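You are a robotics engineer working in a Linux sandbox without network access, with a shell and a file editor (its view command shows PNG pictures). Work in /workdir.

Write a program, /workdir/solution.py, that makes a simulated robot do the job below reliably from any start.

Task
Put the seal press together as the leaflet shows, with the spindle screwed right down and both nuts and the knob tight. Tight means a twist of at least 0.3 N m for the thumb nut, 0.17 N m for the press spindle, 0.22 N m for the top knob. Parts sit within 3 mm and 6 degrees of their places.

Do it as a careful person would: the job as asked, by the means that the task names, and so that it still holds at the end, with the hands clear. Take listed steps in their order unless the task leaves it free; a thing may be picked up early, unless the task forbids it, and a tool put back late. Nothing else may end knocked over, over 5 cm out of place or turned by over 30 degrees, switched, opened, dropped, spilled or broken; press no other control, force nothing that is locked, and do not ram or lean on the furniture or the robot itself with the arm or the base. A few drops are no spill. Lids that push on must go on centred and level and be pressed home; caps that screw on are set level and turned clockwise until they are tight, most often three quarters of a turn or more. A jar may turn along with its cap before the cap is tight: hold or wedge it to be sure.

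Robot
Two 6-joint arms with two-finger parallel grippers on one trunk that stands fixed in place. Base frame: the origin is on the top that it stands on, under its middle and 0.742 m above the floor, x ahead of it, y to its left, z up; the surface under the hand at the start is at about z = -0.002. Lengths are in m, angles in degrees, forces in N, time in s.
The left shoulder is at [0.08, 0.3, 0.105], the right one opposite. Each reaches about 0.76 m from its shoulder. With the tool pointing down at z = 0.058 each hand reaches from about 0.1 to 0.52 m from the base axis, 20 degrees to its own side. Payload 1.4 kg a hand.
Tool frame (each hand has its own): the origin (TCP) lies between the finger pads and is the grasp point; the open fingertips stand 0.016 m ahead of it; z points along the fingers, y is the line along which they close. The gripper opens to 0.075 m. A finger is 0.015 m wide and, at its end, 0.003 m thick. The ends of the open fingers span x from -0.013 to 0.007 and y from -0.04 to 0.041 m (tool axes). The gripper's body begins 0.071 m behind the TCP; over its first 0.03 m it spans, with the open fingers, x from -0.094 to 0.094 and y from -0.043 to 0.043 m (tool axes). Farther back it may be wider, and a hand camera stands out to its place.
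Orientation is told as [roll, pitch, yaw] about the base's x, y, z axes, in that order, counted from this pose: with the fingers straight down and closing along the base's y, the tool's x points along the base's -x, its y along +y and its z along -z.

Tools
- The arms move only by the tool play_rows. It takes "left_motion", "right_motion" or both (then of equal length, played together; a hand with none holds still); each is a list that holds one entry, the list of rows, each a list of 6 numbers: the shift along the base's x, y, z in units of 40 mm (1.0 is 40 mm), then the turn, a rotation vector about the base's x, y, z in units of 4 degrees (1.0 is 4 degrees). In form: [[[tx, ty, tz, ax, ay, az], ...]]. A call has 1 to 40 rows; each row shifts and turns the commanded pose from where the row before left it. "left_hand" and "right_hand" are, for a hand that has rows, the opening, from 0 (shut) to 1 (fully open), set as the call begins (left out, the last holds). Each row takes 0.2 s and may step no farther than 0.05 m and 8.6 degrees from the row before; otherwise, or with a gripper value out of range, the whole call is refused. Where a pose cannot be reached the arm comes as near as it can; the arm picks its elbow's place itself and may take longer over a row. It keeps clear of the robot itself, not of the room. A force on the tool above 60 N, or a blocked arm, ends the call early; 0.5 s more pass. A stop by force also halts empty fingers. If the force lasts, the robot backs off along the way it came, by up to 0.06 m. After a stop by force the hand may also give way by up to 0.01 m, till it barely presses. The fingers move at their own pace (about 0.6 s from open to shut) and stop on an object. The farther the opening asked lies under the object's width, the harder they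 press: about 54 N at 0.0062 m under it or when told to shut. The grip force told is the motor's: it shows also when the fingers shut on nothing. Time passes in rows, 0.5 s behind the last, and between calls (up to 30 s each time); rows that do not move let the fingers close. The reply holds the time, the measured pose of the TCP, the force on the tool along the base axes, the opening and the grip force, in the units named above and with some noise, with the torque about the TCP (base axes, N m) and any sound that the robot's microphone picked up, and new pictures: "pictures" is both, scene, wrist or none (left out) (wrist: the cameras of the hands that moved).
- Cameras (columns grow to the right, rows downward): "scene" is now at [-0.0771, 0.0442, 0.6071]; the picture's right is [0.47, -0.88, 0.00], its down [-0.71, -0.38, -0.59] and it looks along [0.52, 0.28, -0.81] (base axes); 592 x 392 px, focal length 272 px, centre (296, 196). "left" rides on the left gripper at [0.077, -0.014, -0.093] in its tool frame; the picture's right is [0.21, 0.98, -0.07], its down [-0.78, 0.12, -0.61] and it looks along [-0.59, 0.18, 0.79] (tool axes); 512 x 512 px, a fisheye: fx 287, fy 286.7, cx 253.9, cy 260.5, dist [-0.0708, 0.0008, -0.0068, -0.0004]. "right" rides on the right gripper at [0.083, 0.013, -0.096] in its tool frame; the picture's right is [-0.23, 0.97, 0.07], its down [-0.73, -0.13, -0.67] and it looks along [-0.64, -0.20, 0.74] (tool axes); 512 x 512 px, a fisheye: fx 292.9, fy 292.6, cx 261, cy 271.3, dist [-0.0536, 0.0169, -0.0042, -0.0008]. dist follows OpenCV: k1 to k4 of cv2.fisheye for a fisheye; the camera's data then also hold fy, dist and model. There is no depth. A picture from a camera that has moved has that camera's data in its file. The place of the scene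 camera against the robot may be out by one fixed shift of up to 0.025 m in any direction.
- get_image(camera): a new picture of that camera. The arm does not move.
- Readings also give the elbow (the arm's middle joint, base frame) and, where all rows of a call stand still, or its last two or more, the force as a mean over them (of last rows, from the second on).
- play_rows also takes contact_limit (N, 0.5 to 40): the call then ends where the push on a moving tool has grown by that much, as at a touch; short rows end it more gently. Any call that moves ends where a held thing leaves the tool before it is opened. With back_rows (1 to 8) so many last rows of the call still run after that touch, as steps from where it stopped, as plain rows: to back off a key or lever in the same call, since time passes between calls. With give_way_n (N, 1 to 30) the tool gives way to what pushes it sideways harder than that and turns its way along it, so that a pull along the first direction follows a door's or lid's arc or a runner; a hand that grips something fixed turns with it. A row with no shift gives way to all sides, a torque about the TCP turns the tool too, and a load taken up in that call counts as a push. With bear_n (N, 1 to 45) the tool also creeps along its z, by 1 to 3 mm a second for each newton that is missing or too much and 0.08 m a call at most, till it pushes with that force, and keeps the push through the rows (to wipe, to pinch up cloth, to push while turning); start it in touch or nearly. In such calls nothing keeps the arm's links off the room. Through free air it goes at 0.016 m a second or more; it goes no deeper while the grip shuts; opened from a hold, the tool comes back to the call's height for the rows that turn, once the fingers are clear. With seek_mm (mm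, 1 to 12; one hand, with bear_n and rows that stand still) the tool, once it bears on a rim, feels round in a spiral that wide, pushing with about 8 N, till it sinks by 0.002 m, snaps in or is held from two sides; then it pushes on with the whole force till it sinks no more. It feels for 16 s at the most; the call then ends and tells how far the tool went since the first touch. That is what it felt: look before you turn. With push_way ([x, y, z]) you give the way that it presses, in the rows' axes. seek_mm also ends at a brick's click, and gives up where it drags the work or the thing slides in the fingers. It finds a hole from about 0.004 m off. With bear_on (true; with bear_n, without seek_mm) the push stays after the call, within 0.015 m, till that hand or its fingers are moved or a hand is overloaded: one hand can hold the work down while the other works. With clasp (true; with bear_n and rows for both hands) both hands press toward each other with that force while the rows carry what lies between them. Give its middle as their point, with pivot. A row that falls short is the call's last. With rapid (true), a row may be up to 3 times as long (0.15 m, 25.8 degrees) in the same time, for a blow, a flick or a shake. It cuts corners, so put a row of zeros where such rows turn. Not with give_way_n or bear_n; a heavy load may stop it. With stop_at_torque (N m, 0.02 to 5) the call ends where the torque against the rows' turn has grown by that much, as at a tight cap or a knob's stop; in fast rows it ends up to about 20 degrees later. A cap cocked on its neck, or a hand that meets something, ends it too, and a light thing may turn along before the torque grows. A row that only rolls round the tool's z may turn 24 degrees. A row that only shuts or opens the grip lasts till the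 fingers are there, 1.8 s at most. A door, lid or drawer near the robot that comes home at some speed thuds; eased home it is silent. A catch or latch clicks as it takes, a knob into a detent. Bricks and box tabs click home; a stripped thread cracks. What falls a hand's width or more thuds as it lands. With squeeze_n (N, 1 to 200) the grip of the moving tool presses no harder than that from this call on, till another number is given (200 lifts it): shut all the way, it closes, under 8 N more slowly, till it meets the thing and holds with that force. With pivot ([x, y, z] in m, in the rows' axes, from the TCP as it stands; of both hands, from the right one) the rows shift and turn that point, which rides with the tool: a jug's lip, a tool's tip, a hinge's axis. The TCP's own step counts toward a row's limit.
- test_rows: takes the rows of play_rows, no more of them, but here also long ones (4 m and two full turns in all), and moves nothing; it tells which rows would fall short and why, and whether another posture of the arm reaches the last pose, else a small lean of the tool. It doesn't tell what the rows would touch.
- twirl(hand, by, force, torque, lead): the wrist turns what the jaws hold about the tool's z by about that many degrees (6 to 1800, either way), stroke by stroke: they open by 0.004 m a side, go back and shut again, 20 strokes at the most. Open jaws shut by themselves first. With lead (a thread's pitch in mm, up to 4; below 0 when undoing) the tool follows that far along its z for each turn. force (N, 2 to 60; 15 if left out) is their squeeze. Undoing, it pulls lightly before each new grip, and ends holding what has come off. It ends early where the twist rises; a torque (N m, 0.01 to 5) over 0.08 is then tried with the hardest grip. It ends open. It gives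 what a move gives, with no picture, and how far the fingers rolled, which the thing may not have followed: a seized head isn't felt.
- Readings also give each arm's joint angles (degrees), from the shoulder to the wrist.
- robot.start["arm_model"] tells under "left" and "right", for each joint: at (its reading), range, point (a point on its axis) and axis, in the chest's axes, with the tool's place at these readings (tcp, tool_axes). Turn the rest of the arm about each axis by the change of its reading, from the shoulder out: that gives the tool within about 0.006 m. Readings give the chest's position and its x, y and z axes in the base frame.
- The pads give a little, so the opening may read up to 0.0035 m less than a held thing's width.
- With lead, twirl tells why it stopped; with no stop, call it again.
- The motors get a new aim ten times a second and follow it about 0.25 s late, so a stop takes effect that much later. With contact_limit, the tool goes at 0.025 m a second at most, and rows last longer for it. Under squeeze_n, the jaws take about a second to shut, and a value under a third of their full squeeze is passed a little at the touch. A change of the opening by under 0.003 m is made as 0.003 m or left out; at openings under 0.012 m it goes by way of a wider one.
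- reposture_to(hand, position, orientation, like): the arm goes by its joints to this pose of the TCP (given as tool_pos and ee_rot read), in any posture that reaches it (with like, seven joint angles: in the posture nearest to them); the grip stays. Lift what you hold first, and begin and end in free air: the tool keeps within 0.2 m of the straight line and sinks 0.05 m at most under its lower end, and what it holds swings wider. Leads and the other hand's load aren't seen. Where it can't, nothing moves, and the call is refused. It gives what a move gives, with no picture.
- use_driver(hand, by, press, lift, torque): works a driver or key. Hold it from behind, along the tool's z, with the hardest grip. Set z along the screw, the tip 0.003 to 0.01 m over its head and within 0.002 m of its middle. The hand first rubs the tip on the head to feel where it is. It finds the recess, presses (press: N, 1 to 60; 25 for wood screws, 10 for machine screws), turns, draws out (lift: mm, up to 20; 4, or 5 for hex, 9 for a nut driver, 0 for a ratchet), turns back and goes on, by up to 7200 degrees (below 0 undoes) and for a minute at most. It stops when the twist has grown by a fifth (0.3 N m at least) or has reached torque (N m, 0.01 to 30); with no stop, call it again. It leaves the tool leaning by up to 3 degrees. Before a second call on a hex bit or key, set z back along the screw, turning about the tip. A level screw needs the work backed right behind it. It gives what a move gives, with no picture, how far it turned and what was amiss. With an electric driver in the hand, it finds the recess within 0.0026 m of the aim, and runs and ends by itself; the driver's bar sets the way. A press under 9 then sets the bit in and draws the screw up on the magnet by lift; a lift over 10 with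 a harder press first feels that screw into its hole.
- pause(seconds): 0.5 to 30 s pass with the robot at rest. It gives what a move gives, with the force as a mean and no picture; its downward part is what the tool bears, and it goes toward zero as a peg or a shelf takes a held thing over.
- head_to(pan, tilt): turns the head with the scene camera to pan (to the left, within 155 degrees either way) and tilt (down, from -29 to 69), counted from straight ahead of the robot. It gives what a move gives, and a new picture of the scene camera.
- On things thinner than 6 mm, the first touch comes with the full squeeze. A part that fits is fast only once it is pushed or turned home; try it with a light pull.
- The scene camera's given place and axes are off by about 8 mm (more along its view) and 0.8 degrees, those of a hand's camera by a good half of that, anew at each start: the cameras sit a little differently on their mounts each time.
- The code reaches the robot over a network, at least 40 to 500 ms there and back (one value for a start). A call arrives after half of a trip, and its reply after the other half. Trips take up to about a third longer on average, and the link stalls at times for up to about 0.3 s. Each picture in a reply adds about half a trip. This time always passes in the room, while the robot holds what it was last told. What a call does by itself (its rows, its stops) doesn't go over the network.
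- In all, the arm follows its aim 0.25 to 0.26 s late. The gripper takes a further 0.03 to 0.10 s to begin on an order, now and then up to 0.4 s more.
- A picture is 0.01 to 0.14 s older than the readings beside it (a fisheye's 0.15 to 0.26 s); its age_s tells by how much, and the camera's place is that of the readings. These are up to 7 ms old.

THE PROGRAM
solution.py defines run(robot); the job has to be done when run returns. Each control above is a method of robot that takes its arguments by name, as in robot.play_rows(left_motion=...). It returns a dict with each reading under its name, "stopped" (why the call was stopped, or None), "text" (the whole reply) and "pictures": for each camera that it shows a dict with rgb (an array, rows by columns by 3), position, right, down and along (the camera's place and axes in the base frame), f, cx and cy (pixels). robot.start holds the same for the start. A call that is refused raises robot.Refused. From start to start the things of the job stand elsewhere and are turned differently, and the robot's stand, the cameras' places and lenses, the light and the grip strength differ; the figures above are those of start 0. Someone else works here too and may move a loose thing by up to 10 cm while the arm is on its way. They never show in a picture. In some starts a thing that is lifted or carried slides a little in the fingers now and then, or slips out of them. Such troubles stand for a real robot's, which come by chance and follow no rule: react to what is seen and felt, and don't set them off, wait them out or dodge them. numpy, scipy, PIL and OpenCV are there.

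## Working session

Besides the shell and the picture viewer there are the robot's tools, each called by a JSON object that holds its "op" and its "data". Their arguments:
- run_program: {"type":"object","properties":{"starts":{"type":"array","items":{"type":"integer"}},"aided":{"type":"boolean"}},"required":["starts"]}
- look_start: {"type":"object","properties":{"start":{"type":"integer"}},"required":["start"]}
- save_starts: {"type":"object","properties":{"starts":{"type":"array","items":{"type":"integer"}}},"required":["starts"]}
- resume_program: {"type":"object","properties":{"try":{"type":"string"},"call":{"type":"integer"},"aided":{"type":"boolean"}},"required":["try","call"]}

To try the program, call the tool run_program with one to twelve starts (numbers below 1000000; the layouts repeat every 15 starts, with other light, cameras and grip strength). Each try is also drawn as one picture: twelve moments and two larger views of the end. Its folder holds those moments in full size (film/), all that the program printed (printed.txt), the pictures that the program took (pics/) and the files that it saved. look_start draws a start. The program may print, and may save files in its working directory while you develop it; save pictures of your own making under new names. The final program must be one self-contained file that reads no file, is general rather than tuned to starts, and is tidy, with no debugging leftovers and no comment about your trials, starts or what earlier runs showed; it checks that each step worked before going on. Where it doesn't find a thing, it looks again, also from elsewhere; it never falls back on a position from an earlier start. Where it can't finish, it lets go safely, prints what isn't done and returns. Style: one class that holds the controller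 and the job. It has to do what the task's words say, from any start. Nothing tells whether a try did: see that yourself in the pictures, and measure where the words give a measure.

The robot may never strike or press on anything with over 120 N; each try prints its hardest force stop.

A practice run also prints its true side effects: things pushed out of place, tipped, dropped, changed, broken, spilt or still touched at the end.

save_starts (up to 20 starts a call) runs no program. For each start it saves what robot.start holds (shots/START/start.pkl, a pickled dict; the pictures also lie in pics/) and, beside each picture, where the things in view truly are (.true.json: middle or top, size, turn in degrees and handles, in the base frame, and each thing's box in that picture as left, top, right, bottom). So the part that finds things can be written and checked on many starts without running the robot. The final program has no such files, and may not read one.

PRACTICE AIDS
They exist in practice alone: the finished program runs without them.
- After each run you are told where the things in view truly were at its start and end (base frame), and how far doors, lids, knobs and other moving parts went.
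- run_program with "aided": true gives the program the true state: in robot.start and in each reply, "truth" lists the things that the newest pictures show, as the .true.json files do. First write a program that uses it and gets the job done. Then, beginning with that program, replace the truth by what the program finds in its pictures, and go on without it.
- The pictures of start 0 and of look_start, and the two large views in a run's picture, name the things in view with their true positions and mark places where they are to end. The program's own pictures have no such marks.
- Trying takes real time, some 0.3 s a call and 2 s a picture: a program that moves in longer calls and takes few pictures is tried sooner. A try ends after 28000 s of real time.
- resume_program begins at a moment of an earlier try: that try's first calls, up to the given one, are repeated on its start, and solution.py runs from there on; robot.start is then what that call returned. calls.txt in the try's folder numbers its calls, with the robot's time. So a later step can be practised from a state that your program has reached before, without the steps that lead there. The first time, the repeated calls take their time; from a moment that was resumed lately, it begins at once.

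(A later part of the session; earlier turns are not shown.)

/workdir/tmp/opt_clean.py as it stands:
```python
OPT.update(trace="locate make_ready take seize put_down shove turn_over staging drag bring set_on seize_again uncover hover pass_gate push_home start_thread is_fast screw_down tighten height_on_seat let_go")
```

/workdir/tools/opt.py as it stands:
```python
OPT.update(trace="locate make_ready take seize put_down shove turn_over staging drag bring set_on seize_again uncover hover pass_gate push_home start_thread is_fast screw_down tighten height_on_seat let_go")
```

```bash
cd /workdir && sed -n 120,220p tools/dev.py; sed -n 440,515p runs/062_start189/dev.txt | cut -c1-170
```

```text
            t.__dict__.setdefault("trail", []), t.__dict__.setdefault("upended", False), t.__dict__.setdefault("misses", int(t.fallen and t.rest is None))
        self.__dict__.setdefault("snags", [])
        self.done = set(self.done)
        return p

    def step(self, kind, x):
        self.mark(kind.replace(" ", ""))
        self.report()
        if len(self.done) >= OPT.get("steps", 99):
            raise KeyboardInterrupt
        return super().step(kind, x)

    def judge(self, kind, picture, *a):
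        merit, place, fit = super().judge(kind, picture, *a)
        if fit is not None and hasattr(fit, "colours") and fit.score > 0.45:
            self.say("see cand", kind, f"face {np.arccos(place[2, 2].clip(-1, 1)) / DEG:.0f} m {merit:.2f} sc {fit.score:.2f} col {fit.colours.min():.2f} sh {fit.shown:.2f} len {fit.length.sum():.0f}", (place[:3, 3] / MM).round())
        return merit, place, fit

    def welcome(self, thing, place, picture, fit):
        super().welcome(thing, place, picture, fit)
        self.note(thing, picture, fit, thing.found)
        self.say("FOUND", thing.kind, thing.found, f"face {np.arccos(place[2, 2].clip(-1, 1)) / DEG:.0f} sc {fit.score:.2f} col {fit.colours.min():.2f} len {fit.length.sum():.0f} chi {self.surprise:.0f}", (self.middle(thing) / MM).round(), self.truth_of(thing))

    def discover(self, picture, things):
        self.mark("look", "look")
        super().discover(picture, things)
        if not all(t.found for t in things):
            self.say("not found", [t.kind for t in things if not t.found])

    def check_die(self, die):
        global engraving
        inner = engraving

        def engraving(*a):
            v = inner(*a)
            self.say("DIE ring", round(100 * v, 1), "tilt", (self.spot(die)[:2, 2] / DEG).round(1), round(norm(self.spot(die)[:2, 2]) / DEG, 1), "z", round(self.spot(die)[2, 3] / self.mm, 1), self.truth_of(die).split("yaw")[-1])
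            return v
        try:
            super().check_die(die)
        finally:
            engraving = inner

    def recover(self):
        self.say("!!! TROUBLE", sys.exc_info()[1], "@", ">".join(f.name for f in traceback.extract_tb(sys.exc_info()[2]) if f.name != "outer"))
        super().recover()
        self.mark("recovered")


def traced(name):
    inner = getattr(Dev, name)

    def outer(self, *a, **k):
        def short(v):
            if isinstance(v, Record):
                return getattr(v, "hand", None) or getattr(v, "kind", "rec")
            if isinstance(v, np.ndarray):
                return str((v[:3, 3] / MM).round(1)) if v.shape == (4, 4) else str((v / DEG).round()) if v.shape == (6,) else str(v.round(3)) if v.size < 6 else f"arr{v.shape}"
            if isinstance(v, (list, tuple)):
                return "(" + ",".join(map(short, v[:4])) + ")"
            return "pic" if isinstance(v, dict) else f"{v:.4f}" if isinstance(v, float) else "fn" if callable(v) else str(v)
        self.say(">", name, *map(short, a), *(f"{n}={short(v)}" for n, v in k.items()))
        Dev.depth += 1
        try:
            result = inner(self, *a, **k)
        finally:
            Dev.depth -= 1
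        arm = next((v for v in a if isinstance(v, Record) and hasattr(v, "hand")), self.worker)
        info = ""
        if arm:
            info = f"w {arm.width / MM:.1f} F {self.reply[arm.hand + '_force']} M {self.reply[arm.hand + '_ft_torque']} tcp {(self.tool(arm)[:3, 3] / MM).round(1)}"
            if arm.held:
                T = inverse(self.place(self.base)) @ self.place(arm.held)
                info += f" part {(T[:3, 3] / self.mm).round(1)} tilt {(T[:2, 2] / DEG).round(1)} yaw {heading(T[:, 0]) / DEG:.1f}"
        thing = arm and (arm.held or next((v for v in a if isinstance(v, Record) and hasattr(v, "kind")), None))
        self.say("<", name, short(result), info, self.truth_of(thing).split("true")[-1] if thing else "")
        return result
    setattr(Dev, name, outer)


OPT = {}
exec(open("/workdir/tools/opt.py").read())
for _name in OPT.get("trace", "").split():
    if hasattr(Dev, _name):
        traced(_name)


def run(robot):
    Dev.out, Dev.t0 = open("dev.txt", "w"), time.time()
    job = Dev.__new__(Dev)
    job.robot, job.reply = robot, robot.start
    try:
        if robot.start["time"] > 1:
            job.resume()
        else:
            job.__init__(robot)
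        if "experiment" in OPT:
            OPT["experiment"](job)
        else:
            job.work()
    except BaseException:
        job.say(traceback.format_exc())
[175 341s]  see sleeve held OK sc 0.86 sh 0.66 len 212 d 0.15 chi 0 [-0.2 0.2 0.4 -0. -0.3 0.] err [0. -0.9 4.3] true [0.322 0.115 0.044] yaw -3.0 tilt 0
[175 341s] < take None w 24.0 F [1.4 0.0 -2.8] M [0.03 -0.04 0.01] tcp [322.8 113.7 63.7] part [-87.4 -75.4 36.4] tilt [0.3 0.2] yaw -45.1 [0.322 0.115 0.044] yaw -3.0 ti
[175 341s] > bring sleeve -62 [-0. 0. 33.5]
[177 345s]  see sleeve held OK sc 0.86 sh 0.66 len 211 d 0.15 chi 0 [-0.1 -0.1 0.1 -0.1 -0. 0.1] err [0.9 0.7 3.5] true [0.286 0.189 0.132] yaw -3.0 tilt 1
[177 345s]  see base OK sc 0.84 sh 1.00 len 1176 d 0.28 chi 1 [0.1 0.1 -0.2 -0.1 0.1 -0.]
[177 345s] < bring [-63.2 0. 22.4] w 24.0 F [4.1 -1.1 1.5] M [-0.09 -0.02 0.06] tcp [287.7 189. 151.] part [-61.1 2.1 122.1] tilt [-0.1 -0.3] yaw -45.4 [0.286 0.189 0.132
[177 345s] > set_on sleeve [-63.2 0. 22.4]
[179 347s]  TEXT ['heard: thud']
[181 350s] !!! TROUBLE practice drop of the sleeve @ fit>_set_on
[196 366s] === MARK recovered cpu 70 wall 354
[196 366s] > height_on_seat sleeve -62
[196 366s] < height_on_seat None w 12.0 F [1.0 0.3 -3.7] M [0.03 -0.04 0.05] tcp [282.8 161.5 222.] [0.359 0.097 0.004] yaw -13.0 tilt 90
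[196 366s] > make_ready sleeve -62
[196 366s]  > locate sleeve
[202 373s]   see base OK sc 0.82 sh 1.00 len 1417 d 0.24 chi 3 [-0.1 0.3 -0. 0. 0.3 0.1]
[202 373s]   see fly arm no sc 0.78 sh 0.28 len 103 d 0.28 chi -1 [-0.3 -0.4 -0.6 0. -0.2 0.1] err [0.4 -0.5 2.6] true [0.181 0.356 0.006] yaw -49.0 tilt 0
[202 373s]   see block OK sc 0.92 sh 1.00 len 335 d 0.23 chi 35 [-0.9 2.3 -0.3 0.2 0.6 -1.6] err [3.1 0.4 1.2] true [0.207 0.072 0.01] yaw -147.0 tilt 0
[202 373s]   see die OK sc 0.92 sh 1.00 len 104 d 0.22 chi 0 [-0.2 0.1 -0. -0.5 1.3 -0.1] err [1.1 0.2 3.3] true [0.333 0.231 0.017] yaw -160.0 tilt 0
[202 373s]   see sleeve OK sc 0.97 sh 0.44 len 72 d 0.28 chi 9 [1.6 0.9 -1.5 0.6 -0.8 2.9] err [2.8 -1.9 2.4] true [0.178 -0.019 0.009] yaw 123.0 tilt 0
[202 373s]   see nut no sc 0.97 sh 0.22 len 23 d 0.25 chi -1 [0.8 0.4 -1.2 -0.2 0.8 -1.5] err [0.8 -1.8 1.4] true [0.128 0.07 0.0] yaw -145.0 tilt 0
[202 373s]   see spindle no sc 0.38 sh 1.00 len 228 d 0.27 chi -1 [0.6 -1.2 0.7 -0.4 0.2 -0.8] err [-0.8 -6.9 1.7] true [0.397 0.12 0.008] yaw 68.0 tilt 90
[202 373s]   see cand sleeve face 90 m 11.68 sc 0.90 col 0.81 sh 1.00 len 138 [363. 117. 7.]
[202 373s]   see cand sleeve face 90 m 11.74 sc 0.90 col 0.80 sh 1.00 len 139 [349. 67. 7.]
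[202 373s]   see cand sleeve face 90 m 12.22 sc 0.92 col 0.80 sh 1.00 len 138 [357. 91. 7.]
[202 373s]   see cand sleeve face 90 m 10.76 sc 0.87 col 0.81 sh 1.00 len 138 [371. 141. 7.]
[202 373s]   FOUND sleeve True face 90 sc 0.92 col 0.80 len 138 chi 5 [363. 105. 6.] err [1.7 0.4 2.4] true [0.359 0.097 0.004] yaw -13.0 tilt 90
[202 373s]   see cand spindle face 90 m 19.37 sc 0.66 col 0.39 sh 1.00 len 227 [427. 108. 11.]
[202 373s]   see cand spindle face 90 m 12.86 sc 0.61 col 0.46 sh 0.99 len 234 [349. 140. 11.]
[202 373s]   see cand spindle face 90 m 18.90 sc 0.65 col 0.39 sh 1.00 len 225 [451. 100. 11.]
[202 373s]   see cand spindle face 90 m 0.00 sc 0.47 col 0.25 sh 0.68 len 172 [327. 99. 11.]
[202 373s]   see cand spindle face 90 m 13.13 sc 0.57 col 0.43 sh 0.99 len 228 [393. 149. 11.]
[202 373s]   FOUND spindle True face 90 sc 0.66 col 0.39 len 227 chi 0 [392. 124. 11.] err [1.9 0.4 2.8] true [0.397 0.12 0.008] yaw 68.0 tilt 90
[204 381s]   see base OK sc 0.84 sh 0.92 len 1218 d 0.26 chi 4 [-0.5 0.3 -0.3 -0. 0.4 -0.2]
[204 381s]   see block OK sc 0.55 sh 0.35 len 128 d 0.21 chi 5 [-1.3 -0.3 -0.4 -1.1 -0.2 0.9] err [3.2 0.2 1.] true [0.207 0.072 0.01] yaw -147.0 tilt 0
[204 381s]   see die OK sc 0.98 sh 1.00 len 86 d 0.25 chi 1 [0.1 -0.3 -0.3 -0.5 -0.7 0.1] err [1.1 0.2 3.2] true [0.333 0.231 0.017] yaw -160.0 tilt 0
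[204 381s]   see spindle OK sc 0.68 sh 1.00 len 272 d 0.24 chi 11 [4.8 -3.4 -1.4 -4.5 -3.5 0.9] err [3.2 0.1 1.] true [0.397 0.12 0.008] yaw 68.0 tilt 90
[204 381s]   see cand sleeve face 90 m 12.02 sc 0.93 col 0.81 sh 0.93 len 164 [366. 112. 7.]
[204 381s]   see cand sleeve face 90 m 10.74 sc 0.93 col 0.79 sh 0.92 len 152 [346. 64. 7.]
[204 381s]   see cand sleeve face 90 m 10.77 sc 0.94 col 0.79 sh 0.92 len 152 [366. 98. 7.]
[204 381s]   FOUND sleeve True face 90 sc 0.93 col 0.81 len 164 chi 18 [361. 91. 5.] err [3. 2. 1.4] true [0.359 0.097 0.004] yaw -13.0 tilt 90
[206 389s]   see base OK sc 0.78 sh 0.43 len 738 d 0.20 chi 4 [-0.9 -0.9 0.5 -0.1 0.1 -0.3]
[206 389s]   see block OK sc 0.98 sh 0.97 len 294 d 0.25 chi 29 [0.2 2.2 0.7 0.5 -0.3 -1.3] err [3. 0.1 1.4] true [0.207 0.072 0.01] yaw -147.0 tilt 0
[206 389s]   see nut no sc 0.67 sh 0.20 len 16 d 0.30 chi -1 [0.3 -0. -0.8 -0.2 0.4 -0.4] err [0.7 -2.1 1.5] true [0.128 0.07 0.0] yaw -145.0 tilt 0
[206 389s]   see spindle OK sc 0.53 sh 1.00 len 304 d 0.21 chi 12 [3.8 -0.5 0.3 -1.8 -1.6 0.2] err [2.5 0.2 1.3] true [0.397 0.12 0.008] yaw 68.0 tilt 90
[206 389s]   see cand sleeve face 90 m 11.33 sc 0.83 col 0.74 sh 0.99 len 194 [354. 84. 7.]
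[206 389s]   see cand sleeve face 90 m 11.66 sc 0.92 col 0.75 sh 0.99 len 169 [374. 132. 7.]
[206 389s]   see cand sleeve face 90 m 11.78 sc 0.93 col 0.75 sh 0.99 len 169 [363. 109. 7.]
[206 389s]   see cand sleeve face 90 m 11.17 sc 0.83 col 0.74 sh 0.99 len 194 [349. 59. 7.]
[206 389s]   FOUND sleeve True face 90 sc 0.93 col 0.75 len 169 chi 0 [359. 91. 7.] err [2. 1.7 2.9] true [0.359 0.097 0.004] yaw -13.0 tilt 90
[206 389s]  < locate None w 75.0 F [-2.2 3.2 -0.9] M [0.0 -0.03 0.05] tcp [361. 91. 93.3] [0.359 0.097 0.004] yaw -13.0 tilt 90
[206 389s]  > staging sleeve -62
[206 389s]  < staging (right,[-4. 0. 28.5],[233.4 -68.9 -5.4]) w 75.0 F [-2.2 3.2 -0.9] M [0.0 -0.03 0.05] tcp [361. 91. 93.3] [0.359 0.097 0.004] yaw -13.0 tilt 90
[207 396s] !!! TROUBLE no clear way for the arm @ fit>prepare>make_ready>train>view>travel
[215 405s] === MARK recovered cpu 82 wall 393
[215 405s] > height_on_seat sleeve -62
[215 405s] < height_on_seat None w 75.0 F [0.4 2.5 1.9] M [0.04 -0.08 -0.08] tcp [163.5 364.3 185.2] [0.359 0.097 0.004] yaw -13.0 tilt 90
[215 405s] > make_ready sleeve -62
[215 405s]  > locate sleeve
[221 413s]   see base OK sc 0.79 sh 0.81 len 1244 d 0.23 chi 4 [-0.5 -0.3 0.2 0. 0.3 0.1]
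[221 413s]   see block OK sc 0.95 sh 0.45 len 162 d 0.21 chi 19 [0.4 1.4 1.1 -0.1 -0.2 -1.2] err [2.9 -0. 1.5] true [0.207 0.072 0.01] yaw -147.0 tilt 0
[221 413s]   see die OK sc 0.90 sh 1.00 len 106 d 0.21 chi 0 [-0.1 0.2 -0.3 0.8 -0. -0.1] err [1.1 0.2 3.2] true [0.333 0.231 0.017] yaw -160.0 tilt 0
[221 413s]   see sleeve no sc 0.90 sh 0.25 len 44 d 0.26 chi -1 [0.8 0.5 -1.5 0.3 -0.3 0.4] err [2.6 -2.3 2.6] true [0.178 -0.019 0.009] yaw 123.0 tilt 0
[221 413s]   see spindle OK sc 0.65 sh 1.00 len 275 d 0.23 chi 3 [0.9 -0.6 0.3 -0.4 -0.1 0.3] err [2.4 0.2 1.3] true [0.397 0.12 0.008] yaw 68.0 tilt 90
[221 413s]   see cand sleeve face 90 m 13.59 sc 0.98 col 0.78 sh 0.98 len 165 [363. 113. 7.]
[221 413s]   see cand sleeve face 90 m 13.41 sc 0.98 col 0.76 sh 0.98 len 165 [349. 63. 7.]
[221 413s]   see cand sleeve face 90 m 13.43 sc 0.98 col 0.76 sh 0.98 len 165 [357. 87. 7.]
[221 413s]   FOUND sleeve True face 90 sc 0.98 col 0.78 len 165 chi 1 [359. 90. 7.] err [1.8 0.8 2.8] true [0.359 0.097 0.004] yaw -13.0 tilt 90
[221 413s]  < locate None w 75.0 F [-4.3 2.7 -2.0] M [0.02 0.02 -0.07] tcp [360.9 87.5 93.8] [0.359 0.097 0.004] yaw -13.0 tilt 90
[221 413s]  > staging sleeve -62
[221 413s]  < staging (right,[-4. -0. 28.5],[233.4 -68.9 -5.4]) w 75.0 F [-4.3 2.7 -2.0] M [0.02 0.02 -0.07] tcp [360.9 87.5 93.8] [0.359 0.097 0.004] yaw -13.0 tilt 90
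[222 419s] !!! TROUBLE no clear way for the arm @ fit>prepare>make_ready>train>view>travel
[230 428s] === MARK recovered cpu 85 wall 410
[230 428s] > height_on_seat sleeve -62
[230 428s] < height_on_seat None w 75.0 F [0.0 -0.2 -0.7] M [0.08 -0.02 -0.03] tcp [161.3 365.8 185.2] [0.359 0.097 0.004] yaw -13.0 tilt 90
[230 428s] > make_ready sleeve -62
[230 428s]  > locate sleeve
```

```bash
cd /workdir && cp tmp/opt_clean.py tools/opt.py && echo 'OPT.update(steps=2)' >> tools/opt.py && ./build.sh && cat tools/ncw2.py && cat src/60_find.py
```

```text
import sys
import sol
sys.modules['solution']=sol
from replay import *
run='062_start189'
class J(SealPress):
    def glide(s,arm,path,opening=None,rows=40):
        arm.joints=arm.aim=path[-1]
    def look(s,arm):return None
    def clearance(s,arm,path,obst,width=None):
        r=super().clearance(arm,path,obst,width)
        if s.trace_ and arm is s.arms[1]:
            i=r.argmin();pts,rad=s.body(arm,[path[i]],arm.width);out=[]
            for name,S in [('leaflet',s.leaflet_and_wall()[:1]),('wall',s.leaflet_and_wall()[1:]),('furn',s.furniture),('things',s.solids(s.things)),('other',s.limbs(s.arms[0],s.arms[0].parking))]:
                x=room_between(pts[0][:,None],rad[:,None],S,0.3); out.append((float(round(x.min()/MM)),name,int(x.argmin())))
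            s.seen.append((round(r.min()*1000),int(i),len(r),min(out),(path[i]/DEG).round(),(path[-1]/DEG).round()))
        return r
f=sorted(glob.glob(f'/workdir/runs/{run}/mark_*recovered.pkl'))[3]
j=J.__new__(J); j.__dict__.update(pickle.load(open(f,'rb'))[1]);j.trace_=True;j.seen=[]
for a in j.arms:a.joints=a.aim=a.parking
try:j.view(j.arms[1],j.middle(j.base),0.16)
except RuntimeError as e:print(e)
for s in sorted(j.seen[1:],key=lambda s:-s[0])[:8]:print(*s)

    # ------------------------------------------------------------ finding things

    def unexplained(self, picture):
        """The mask of what is neither the robot nor a thing already found, and the mask of the table in that."""
        mask, eye, backdrop = picture["free"].copy(), self.camera(picture), self.leaflet_and_wall()
        blot(mask, picture, self.furniture, inverse(eye), 2)
        table = blot(mask, picture, self.solids(thing for thing in self.kit if thing.found), inverse(eye), 1).copy()
        rows, columns = np.nonzero(table)
        ways = sight_lines(picture, np.c_[columns, rows]) @ eye[:3, :3].T
        points = eye[:3, 3] - ways * eye[2, 3] / np.minimum(ways[:, 2:], -1e-3)
        table[rows, columns] = self.within(points, 0.85) & (room_between(points[:, None], 0, backdrop[1:]) > 0)
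        return mask, blot(table, picture, backdrop[:1], inverse(eye), 2)

    def within(self, points, reach):
        return (np.min([norm(points[:, :2] - arm.foot[:2]) for arm in self.arms], 0) < reach) & (points[:, 0] > -0.12)

    def resting(self, kind, face, points, spins, slope=0):
        """Poses of a thing that lies on that face with its middle over these points, whose heights count from the
        table."""
        rest = rescaled(tipped(kind, face, slope), self.size)
        height = self.table_height - min(part.corners[:, 2].min() for part in moved(SHAPES[kind], rest, self.size))
        return pose(position=points + height * Z) @ turn(Z, spins) @ rest

    def lodgings(self, thing, picture, grid):
        """Points on and beside the other things, and the mask in which a thing that has lodged there would show."""
        others, level = self.solids(other for other in self.kit if other.found), self.table_height * Z
        spots = [level + grid[room_between(grid[:, None], 0, others, 0.07) < 0.07]]
        for part in others:
            tops = spots[0] * FLAT + (part.corners[:, 2].max() - 1.5 * MM) * Z
            spots.append(tops[(tops @ part.planes[:, :3].T + part.planes[:, 3] < 0).all(1)] + 1.5 * MM * Z)
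        spots = np.vstack(spots)
        alike = [part for part in others if part.paint == SHAPES[thing.kind][0].paint and thing.kind in ROUND]
        mask = blot(picture["free"].copy(), picture, alike + self.furniture, inverse(self.camera(picture)), 1)
        return spots[room_between(spots[:, None] + 0.012 * Z, 0.01, others) > 0] - level, mask

    def lies(self, thing, picture, table, points, grid):
        """The ways in which a thing may lie: on which face, how sloping, over which points and within which mask."""
        ways = [(0, points if thing.rest is None else points[norm(points - self.middle(thing)) < 0.15], table)]
        if thing.misses and picture["arm"]:
            lodgings = self.lodgings(thing, picture, grid)
            ways += [(slope, *lodgings) for slope in ((0, 15, 30) if thing.kind in HEIGHTS else (0,))]
        elif thing.fallen and thing.kind in HEIGHTS:  # it may lean on the press
            ways.append((30, grid[norm(grid - self.middle(self.base)) < 0.16], picture["free"]))
        for face in FACES[thing.kind] if thing.fallen or thing.misses or thing.kind in ROUND else (0,):
            if (thing.kind, face) == ("spindle", 0):  # it stands only in its block
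                blocks = [(*self.middle(block)[:2], 5.5 * self.mm) for block in self.things if block.kind == "block"]
                yield face, 0, np.array(blocks), picture["free"]
            else:
                yield from ((face or 180 * thing.upended, *way) for way in ways)

    def guesses(self, kind, face, slope, picture, maps, points):
        """The few places among these points where the colours look most like that thing, each with its probes."""
        if not len(points):
            return
        lean, on_side = tipped(kind, face, slope), bool(face % 180 or slope)
        core, probes = ({paint: carry(inverse(lean), tops)
                         for paint, tops in top_points(moved(SHAPES[kind], lean), *extent).items()}
                        for extent in ((0.04 if kind == "base" else 0.021, 10), (0.2, 48)))

        def score(marks, spots, spin):
            frames = inverse(self.camera(picture)) @ self.resting(kind, face, spots, spin, slope)
            return paint_shares(picture, maps, marks, rescaled(frames, 1 / self.size)).prod(0) ** (1 / len(marks))
        likely = points[np.argsort(-score(core, points, 0))[:1000]]
        spins = [0] if kind in ROUND and not on_side else np.arange(0, 180 * (1 + on_side), 7.5) * DEG
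        scores = np.array([score(probes, likely, spin) for spin in spins])
        for _ in range(4):
            spin, index = np.unravel_index(scores.argmax(), scores.shape)
            for flip in (0, np.pi)[:(scores[spin, index] > 0.3) * (1 + on_side)]:
                yield self.resting(kind, face, likely[[index]], spins[spin] + flip, slope)[0], probes
            scores[:, norm(likely - likely[index]) < 0.025] = 0

    def judge(self, kind, picture, maps, free, place, probes):
        """How strongly the picture shows such a thing near that place (0 if it doesn't), with the place and the fit."""
        self.stand_in.kind = kind
        askew = 6 if is_leaning(kind, place) else 1.5
        self.expect(self.stand_in, place, (5, 5, 1.5 + askew, askew, askew, 12 if kind in ROUND else 6))
        view, own = self.view_of(self.stand_in, picture), np.zeros(len(self.mean), bool)
        own[self.stand_in.slot] = own[self.size_slot] = True
        fit = self.match(picture, SHAPES[kind], lambda state: view(np.where(own, state, self.mean)), free)
        if fit is None or fit.shown < 0.6 or fit.length.sum() < 20:
            return 0, place, fit
        fit.colours = paint_shares(picture, maps, probes, fit.frame[None])[1:, 0]
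        spare = fit.score - CLEAR[kind] - (abs(place[2, 2]) < 0.9 and kind != "spindle") * 9 / fit.length.sum()
        merit = (spare + 0.25) * fit.shown * fit.length.sum() * norm(fit.frame[:3, 3]) * np.sqrt(fit.colours.mean())
        return merit * (spare > 0 and fit.colours.min() > 0.22), place, fit

    def discover(self, picture, things):
        """Looks for these things in a picture: anywhere, or round where they last were."""
        (free, table), eye = self.unexplained(picture), self.camera(picture)
        grid = np.array(list(product(np.arange(-0.1, 0.85, 0.004), np.arange(-0.9, 0.9, 0.004), [0])))
        near = norm(grid + 0.01 * Z - eye[:3, 3]) < max(2.2 * eye[2, 3] - 0.12, 0.33)
        grid = grid[near & self.within(grid, 0.75 if self.base.found else 0.47)]
        if table.sum() < 2000 or not len(grid):
            return
        maps = paint_maps(picture, table, 0.08 * picture["f"] / eye[2, 3])
        hints = cv2.dilate(np.max([maps[paint] for paint in PAINTS if paint != "polish"], 0) * table, np.ones((5, 5)))
        pixels = project(picture, carry(inverse(eye), grid + 0.01 * Z)).round().astype(int)
        columns, rows = pixels.clip(0, np.subtract(free.shape[::-1], 1)).T
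        hints = hints[rows, columns]
        points = grid[np.argsort(-hints)[:min(np.count_nonzero(hints > 0.25), 20000)]]
        for thing in things:
            merit, place, fit = 0, None, None
            for face, slope, spots, mask in self.lies(thing, picture, table, points, grid):
                shown = {paint: np.where(free | mask if paint == "hole" else mask, maps[paint], 0.25) for paint in maps}
                for guess in self.guesses(thing.kind, face, slope, picture, shown, spots):
                    trial = self.judge(thing.kind, picture, shown, free | mask, *guess)
                    if trial[0] > merit:
                        merit, place, fit = trial
            if merit:
                self.welcome(thing, place, picture, fit)
                table &= blot(free, picture, self.solids([thing]), inverse(self.camera(picture)), 1)

    def welcome(self, thing, place, picture, fit):
        """Takes a thing as found, and gives up smaller ones that were only a piece of it."""
        for askew in [0] if thing is self.base else [1.5, 12][int(is_leaning(thing.kind, place)):1 + thing.fallen]:
            if not thing.found:
                self.expect(thing, place, (60, 60, askew, askew, askew, 20))
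                thing.found = self.take_in(thing, picture, fit)
        for other in self.things:
            if (KIT.index(other.kind) > KIT.index(thing.kind) and not other.fitted
                    and room_between(self.middle(other)[None, None], 0, self.solids([thing]))[0] < 0.003):
                other.found, other.rest = False, None

    def review(self, picture):
        self.sight_all(picture, 0.3 if picture["arm"] else 2)
        if not all(thing.found for thing in self.kit):
            self.discover(picture, [thing for thing in self.kit if not thing.found])

    # ------------------------------------------------------------ viewpoints

    def overview(self, pan):
        for arm in self.arms:
            self.park(arm)
        self.call("head_to", pan=pan, tilt=53)
        return self.develop(self.reply["pictures"]["scene"])

    def view(self, arm, point, height, roll=0, tilt=0):
        """A picture of a point from about that height above it, with the hand turned about so."""
        bearing = heading(point - arm.foot)
        rolls, tilts, backs, ups = np.array(list(product(np.arange(-100, 101, 25) * DEG, np.arange(0, 46, 15) * DEG,
                                                         (-0.1, -0.04, 0, 0.05, 0.1, 0.2), (0, 0.04)))).T
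        frames = shift(*point) @ shift(z=height + ups) @ turn(Z, bearing) @ shift(-backs)
        tools = frames @ turn(Y, -tilts) @ turn(Z, rolls) @ DOWN
        postures = self.posture(arm, tools)
        sights = unit(carry(inverse(tools), [point])[:, 0] - arm.lens[:3, 3])
        cost = (np.abs(rolls - roll) + np.abs(tilts - tilt) + 4 * np.abs(backs) + 5 * ups
                + 8 * np.maximum(norm(sights - unit(np.array([-0.3, 0, 1]))) - 0.2, 0))
        lines = np.linspace((tools @ arm.lens)[:, :3, 3], point, 16, endpoint=False, axis=1)
        cost += 5 * (room_between(lines, 0.01, self.furniture) < 0)
        cost[joint_room(postures) < 2 * DEG] = np.inf
        order = np.argsort(cost)[:min(100, np.isfinite(cost).sum())]
        margin = 0.02 if arm.lessons > 2 else 0.035
        if len(order):
            order = order[self.clearance(arm, postures[order], self.obstacles(arm), FULL_OPENING) > margin]
        if not len(order):
            raise RuntimeError("there is no place to look from")
        self.travel(arm, postures[order[0]], None if arm.held else FULL_OPENING)
        return self.look(arm)

    def arm_for(self, point):
        """The working arm, unless the point lies behind the neck for it, or far off and nearer to the other."""
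        def effort(arm):
            barred = room_between(np.linspace(arm.foot, point, 30)[None] * FLAT, 0, NECK)[0] < 0
            return barred, max(norm((point - arm.foot)[:2]), 0.64 * (arm is not self.worker))
        return min(self.arms, key=effort)

    def train(self, arm):
        """Learns an arm's errors from five good views of the base."""
        for roll, tilt in zip((0, -75, -50, 25, 75, 25, -25, 50, -50, 0), (0, 0, 30, 30, 0, 0, 15, 15, 0, 30)):
            if arm.lessons < 5:
                picture = self.view(arm, self.middle(self.base), 0.16, roll * DEG, tilt * DEG)
                self.sight_fingers(picture)
                if self.sight(self.base, picture):
                    self.sight_parts(picture)
                    arm.lessons += 1
        if arm.lessons < 3:
            raise RuntimeError(f"the {arm.hand} hand's camera does not show the base")

    def lookouts(self, hint):
        """Pictures from more and more places, beginning round a point."""
        spots = [carry(shift(*arm.foot[:2]) @ turn(Z, bearing * DEG), X * radius)
                 for arm, radius, bearing in product(self.arms, (0.2, 0.52), (-45, 0, 45))]
        for count, point in enumerate([hint, *sorted(spots, key=lambda spot: norm(spot - hint))]):
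            if count % 4 == 1:
                yield self.overview((0, 20, -20)[count // 4])
            with suppress(RuntimeError):
                yield self.view(self.arm_for(point), point, 0.16, (0, 50, -50)[count % 3] * DEG)

    def survey(self):
        """Finds the base, the leaflet and the loose things, and gets to know the arm that is nearer to the base."""
        for pan in (0, 25, -25, 0):
            picture = self.overview(pan)
            self.discover(picture, [self.base])
            if self.base.found:
                break
            self.base.rest = None
        else:
            raise RuntimeError("the base of the press is not to be seen")
        self.place_leaflet(picture)
        self.discover(picture, self.kit[1:])
        self.worker = min(self.arms, key=lambda arm: norm(arm.foot - self.middle(self.base)))
        self.train(self.worker)
        self.place_leaflet(picture)
        pictures = self.lookouts(self.tool(self.worker, self.worker.parking)[:3, 3] * FLAT)
        while len(self.things) < len(self.kit) and (picture := next(pictures, None)):
            self.review(picture)

    def place_leaflet(self, picture):
        """Finds the leaflet, and takes the room behind it as walled off."""
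        base = self.place(self.base)
        facing = turn(Z, np.pi * (base[:2, 1] @ (base - self.camera(picture))[:2, 3] < 0))
        front, width = find_leaflet(picture, inverse(self.camera(picture)) @ base @ facing)
        corners = [(x, y, z) for x in (-500, 500) for y, z in ((0, 0), (0, 15), (360, 632), (460, 0))]
        wall = box("wall", 4000, 2000, -100, 1500, 0, 1000 + (front[1, 3] + 0.45 * width) / MM, 500)
        self.backdrop = moved([solid("paper", corners, 40)], facing @ front, width) + moved([wall], facing)

    def revisit(self, thing, roll):
        """Looks from close by where a part ought to lie, and tells whether it lies just as it was last seen."""
        place, known, thing.found = self.place(thing), thing.found, False
        arm = self.arm_for(self.middle(thing))
        self.train(arm)
        picture = self.view(arm, self.middle(thing), 0.09, roll)
        self.review(picture)
        if not thing.found and thing.rest is not None:
            thing.found = bool(self.sight(thing, picture, CLEAR[thing.kind]))
        if thing.kind == "die" and thing.found and place[:, 2] @ self.place(thing)[:, 2] < -0.5:
            self.expect(thing, self.end_for_end(thing), (2, 2, 1, 1, 1, 1))  # its outline doesn't tell top from foot
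        return known and thing.found and (norm((self.place(thing) - place)[:3, 2:].T) < (0.4, 0.04)).all()

    def locate(self, thing):
        """Finds a loose part, and looks at it till two pictures in a row agree on how it lies."""
        pictures = self.lookouts(self.middle(self.base if thing.rest is None else thing) * FLAT)
        for attempt in range(24):
            if thing.found or attempt == 0 and thing.rest is not None:
                with suppress(RuntimeError):
                    if self.revisit(thing, (0, 50, -50)[attempt % 3] * DEG):
                        return
            if not thing.found and (picture := next(pictures, None)):
                for other in self.kit:
                    if attempt and (other is thing or (thing.kind, other.kind) == ("spindle", "block")):
                        other.found, other.rest = False, None
                self.review(picture)
        thing.misses += 1
        raise RuntimeError(f"the {thing.kind} is not to be found")
```

{"op": "resume_program", "data": {"try": "062_start189", "call": 196, "aided": true}}

```text
start 189: the program ran to its end; ended at 664 s after 226 calls; force stops 0; side effects: none; picture: runs/063_start189/film.png
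truly, at the start (base frame, m): counter die middle [0.137, 0.217, 0.001], turned -115.0 degrees; spring sleeve middle [0.322, 0.116, 0.009], turned -2.0 degrees; spring sleeve middle [0.178, -0.019, 0.009], turned 123.0 degrees; die plate middle [0.363, 0.521, 0.009], turned -5.0 degrees; press bridge middle [0.672, 0.302, 0.003], turned 101.0 degrees; fly arm middle [0.181, 0.356, 0.006], turned -49.0 degrees; thumb nut middle [0.297, 0.418, 0.0], turned 141.0 degrees; thumb nut middle [0.128, 0.07, 0.0], turned -145.0 degrees; press spindle middle [0.394, 0.113, 0.008], turned 157.0 degrees; top knob middle [0.439, 0.325, 0.006], turned 68.0 degrees; leaflet middle [0.537, 0.022, 0.115], turned -137.0 degrees; spindle block middle [0.209, 0.074, 0.01], turned -145.0 degrees
truly, at the end (base frame, m): 
ck (most recent call last):
  File "solution.py", line 2218, in run
    job.work()
    ~~~~~~~~^^
  File "solution.py", line 1988, in work
    self.step(*self.open_steps()[0])
    ~~~~~~~~~^^^^^^^^^^^^^^^^^^^^^^^
  File "solution.py", line 2129, in step
    raise KeyboardInterrupt
KeyboardInterrupt
```

```bash
cd /workdir && grep -v " see \|fingers " runs/063_start189/dev.txt | cut -c1-170 | head -90
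```

```text
[0 366s] resumed /workdir/runs/062_start189/mark_0196_recovered.pkl 0.00028284271247460747
[0 366s] === MARK sleeve cpu 0 wall 0
[0 366s] k 1.0185 table [-5.45] base [333.38 231.08 -6.15] 43.66
[0 366s] left off [0.24 -0.45 -0.64 -1.58 0.04 1.77] shift [-7.56 -2.48 1.18] give [0.05 0.07 0.47 1.25] play [-0.04 -0.01 -0.02 0.01 0.01 0.01] mount [-3.13 -2.78 -4.22 
[0 366s] > height_on_seat sleeve -62
[0 366s] < height_on_seat None w 12.0 F [0.2 -0.7 -2.1] M [-0.03 -0.06 0.03] tcp [282.8 161.5 222.] [0.359 0.097 0.004] yaw -13.0 tilt 90
[0 366s] > make_ready sleeve -62
[0 366s]  > locate sleeve
[6 373s]   FOUND block True face 0 sc 0.95 col 0.84 len 333 chi 2 [209. 70. 11.] err [1.6 -1.9 0.8] true [0.207 0.072 0.01] yaw -147.0 tilt 0
[6 373s]   FOUND sleeve True face 90 sc 0.91 col 0.77 len 149 chi 6 [363. 104. 6.] err [1.7 -0.8 2.4] true [0.359 0.097 0.004] yaw -13.0 tilt 90
[6 373s]   FOUND spindle True face 90 sc 0.66 col 0.42 len 226 chi 1 [392. 123. 11.] err [2.2 -0.2 2.7] true [0.397 0.12 0.008] yaw 68.0 tilt 90
[8 381s]   FOUND sleeve True face 90 sc 0.92 col 0.80 len 163 chi 17 [361. 91. 5.] err [3.5 1.7 1.4] true [0.359 0.097 0.004] yaw -13.0 tilt 90
[10 388s]   FOUND sleeve True face 90 sc 0.94 col 0.76 len 172 chi 0 [359. 90. 7.] err [1.6 0.6 3.1] true [0.359 0.097 0.004] yaw -13.0 tilt 90
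[10 388s]  < locate None w 75.0 F [-1.4 2.5 -0.8] M [0.0 -0.04 0.04] tcp [361.5 89.8 93.9] [0.359 0.097 0.004] yaw -13.0 tilt 90
[10 388s]  > staging sleeve -62
[10 388s]  < staging (right,[-4. 0. 28.5],[233.4 -69. -5.4]) w 75.0 F [-1.4 2.5 -0.8] M [0.0 -0.04 0.04] tcp [361.5 89.8 93.9] [0.359 0.097 0.004] yaw -13.0 tilt 90
[94 497s]  > take right sleeve [-4. 0. 28.5]
[94 497s]   > seize right sleeve [-4. 0. 28.5]
[120 528s]   < seize None w 23.1 F [0.6 0.2 1.0] M [-0.04 0.02 0.05] tcp [358.7 88.8 11.] part [-57.3 -104.1 11.6] tilt [-47.8 -31.6] yaw -36.4 [0.36 0.097 0.004] yaw -13
[122 530s]  < take None w 23.1 F [1.1 0.8 -2.4] M [0.03 0.01 -0.08] tcp [355.8 74.1 41.] part [-69.6 -112.4 40.8] tilt [-47.6 -31.8] yaw -85.6 [0.356 0.083 0.034] yaw -13
[122 530s]  > put_down right [233.4 -69. -5.4]
[123 539s]   > hover right [-280.9 -154.1 8.9] 0.0050 0
[124 541s]   < hover None w 23.1 F [-0.2 0.4 2.4] M [-0.06 0.0 0.07] tcp [236.7 -73. 29.1] part [-274.9 -151.4 8.6] tilt [3.3 13.2] yaw 76.2 [0.233 -0.07 0.018] yaw 142.0
[130 546s]   > let_go right False
[132 549s]   < let_go None w 35.1 F [-0.3 -0.4 -2.6] M [-0.04 -0.07 0.02] tcp [236.4 -70.9 61.1]
[132 549s]  < put_down None w 35.1 F [-0.3 -0.4 -2.6] M [-0.04 -0.07 0.02] tcp [236.4 -70.9 61.1]
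[132 549s]  > locate sleeve
[178 602s]   FOUND sleeve True face 0 sc 0.98 col 0.70 len 224 chi 2 [237. -75. 22.] err [2.4 -2.5 4.4] true [0.235 -0.073 0.009] yaw 140.0 tilt 180
[178 602s]  < locate None w 75.0 F [-2.5 6.1 -1.5] M [0.06 0.03 -0.02] tcp [232.3 -72. 108.4] [0.235 -0.073 0.009] yaw 140.0 tilt 180
[178 602s] < make_ready [-0. 0. 33.5] w 75.0 F [-2.5 6.1 -1.5] M [0.06 0.03 -0.02] tcp [232.3 -72. 108.4] [0.235 -0.073 0.009] yaw 140.0 tilt 180
[178 602s] > take left sleeve [-0. 0. 33.5]
[178 602s]  > seize left sleeve [-0. 0. 33.5]
[187 618s]  < seize None w 24.9 F [-2.9 5.2 -0.2] M [0.0 0.03 -0.01] tcp [236.5 -76.1 30.] part [-277.1 -151.3 2.6] tilt [0.6 0.] yaw -46.9 [0.235 -0.074 0.01] yaw 140.0 
[189 620s] < take None w 24.6 F [-3.5 6.3 -1.1] M [-0.09 0.01 0.02] tcp [236.5 -76.6 65.7] part [-277.6 -152.5 38.6] tilt [0.3 0.2] yaw -47.0 [0.235 -0.075 0.045] yaw 140
[189 620s] > bring sleeve -62 [-0. 0. 33.5]
[191 625s] < bring [-63.1 0. 22.4] w 24.3 F [2.5 -2.4 1.1] M [0.02 -0.01 -0.05] tcp [288.7 189.4 150.9] part [-59.8 1.5 122.4] tilt [-0.5 -0.2] yaw 0.4 [0.287 0.19 0.132]
[191 625s] > set_on sleeve [-63.1 0. 22.4]
[191 625s]  > pass_gate left [-63.1 0. 22.4] 0.1110
[191 625s]   > hover left [-63.1 0. 115.] 0.0007 2
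[195 631s]   < hover None w 24.3 F [2.9 -1.2 1.4] M [-0.01 0.05 -0.04] tcp [289. 187.4 141.5] part [-61.5 -0.3 113.2] tilt [0.4 0.2] yaw 0.1 [0.287 0.187 0.123] yaw 179.0
[200 636s]  < pass_gate [-63.1 0. 22.4] w 24.3 F [2.2 -1.8 1.0] M [-0.02 0.05 -0.05] tcp [288.9 187.6 132.5] part [-61.5 -0.1 104.4] tilt [0.4 0.3] yaw 0.4 [0.287 0.187 0
[200 636s]  > pass_gate left [-63.1 0. 22.4] 0.0856
[200 636s]   > hover left [-63.1 0. 89.6] 0.0007 2
[202 638s]   < hover None w 24.3 F [-2.3 0.8 1.5] M [-0.01 0.08 -0.02] tcp [288.2 186.9 113.5] part [-62.1 0.1 85.8] tilt [-0.2 -0.2] yaw 0.1 [0.286 0.187 0.095] yaw 179.
[206 642s]  < pass_gate [-63.1 0. 22.4] w 24.3 F [0.1 -0.5 1.1] M [-0.05 0.02 -0.03] tcp [287.9 186.3 107.4] part [-62.7 -0.2 79.8] tilt [-0.2 -0.2] yaw 0.3 [0.286 0.187 
[206 642s]  > push_home left [-63.1 0. 22.4]
[222 659s]  < push_home None w 24.3 F [-0.7 -1.0 9.6] M [-0.19 -0.08 0.0] tcp [287.2 186.8 49.4] part [-62.8 0.6 22.9] tilt [-0.3 -0.2] yaw 0.4 [0.286 0.188 0.032] yaw 17
[222 659s]  > let_go left True 0.0300
[224 661s]  < let_go None w 36.3 F [0.3 -0.2 -1.9] M [-0.07 -0.06 -0.03] tcp [288.8 186.2 77.]
[224 661s] < set_on None w 36.3 F [0.3 -0.2 -1.9] M [-0.07 -0.06 -0.03] tcp [288.8 186.2 77.]
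[224 661s] > height_on_seat sleeve -62
[226 664s] < height_on_seat -0.0001 w 75.0 F [3.0 -1.5 2.3] M [0.07 -0.02 0.0] tcp [287.4 186.9 93.1]
[226 664s] === MARK sleeve cpu 23 wall 245
[226 664s] k 1.0185 table [-5.07] base [333.93 230.86 -5.77] 43.67
[226 664s] left off [0.23 -0.45 -0.71 -1.63 0.09 1.72] shift [-7.13 -2.75 1.76] give [0.06 0.09 0.44 1.17] play [-0.03 -0.02 -0.02 0.01 0.02 0.02] mount [-3.04 -2.81 -4.2
[226 664s] right off [0.59 -0.17 -0.56 0.26 -2.17 -4.38] shift [2.94 5.89 0.66] give [0.06 0.15 0.59 1.58] play [-0.03 0.04 -0.01 -0.03 0.04 0. ] mount [-1.55 -1.72 1.2 0
[226 664s] Traceback (most recent call last):
  File "solution.py", line 2218, in run
    job.work()
    ~~~~~~~~^^
  File "solution.py", line 1988, in work
    self.step(*self.open_steps()[0])
    ~~~~~~~~~^^^^^^^^^^^^^^^^^^^^^^^
  File "solution.py", line 2129, in step
    raise KeyboardInterrupt
KeyboardInterrupt

[226 664s] === MARK end cpu 23 wall 245
```

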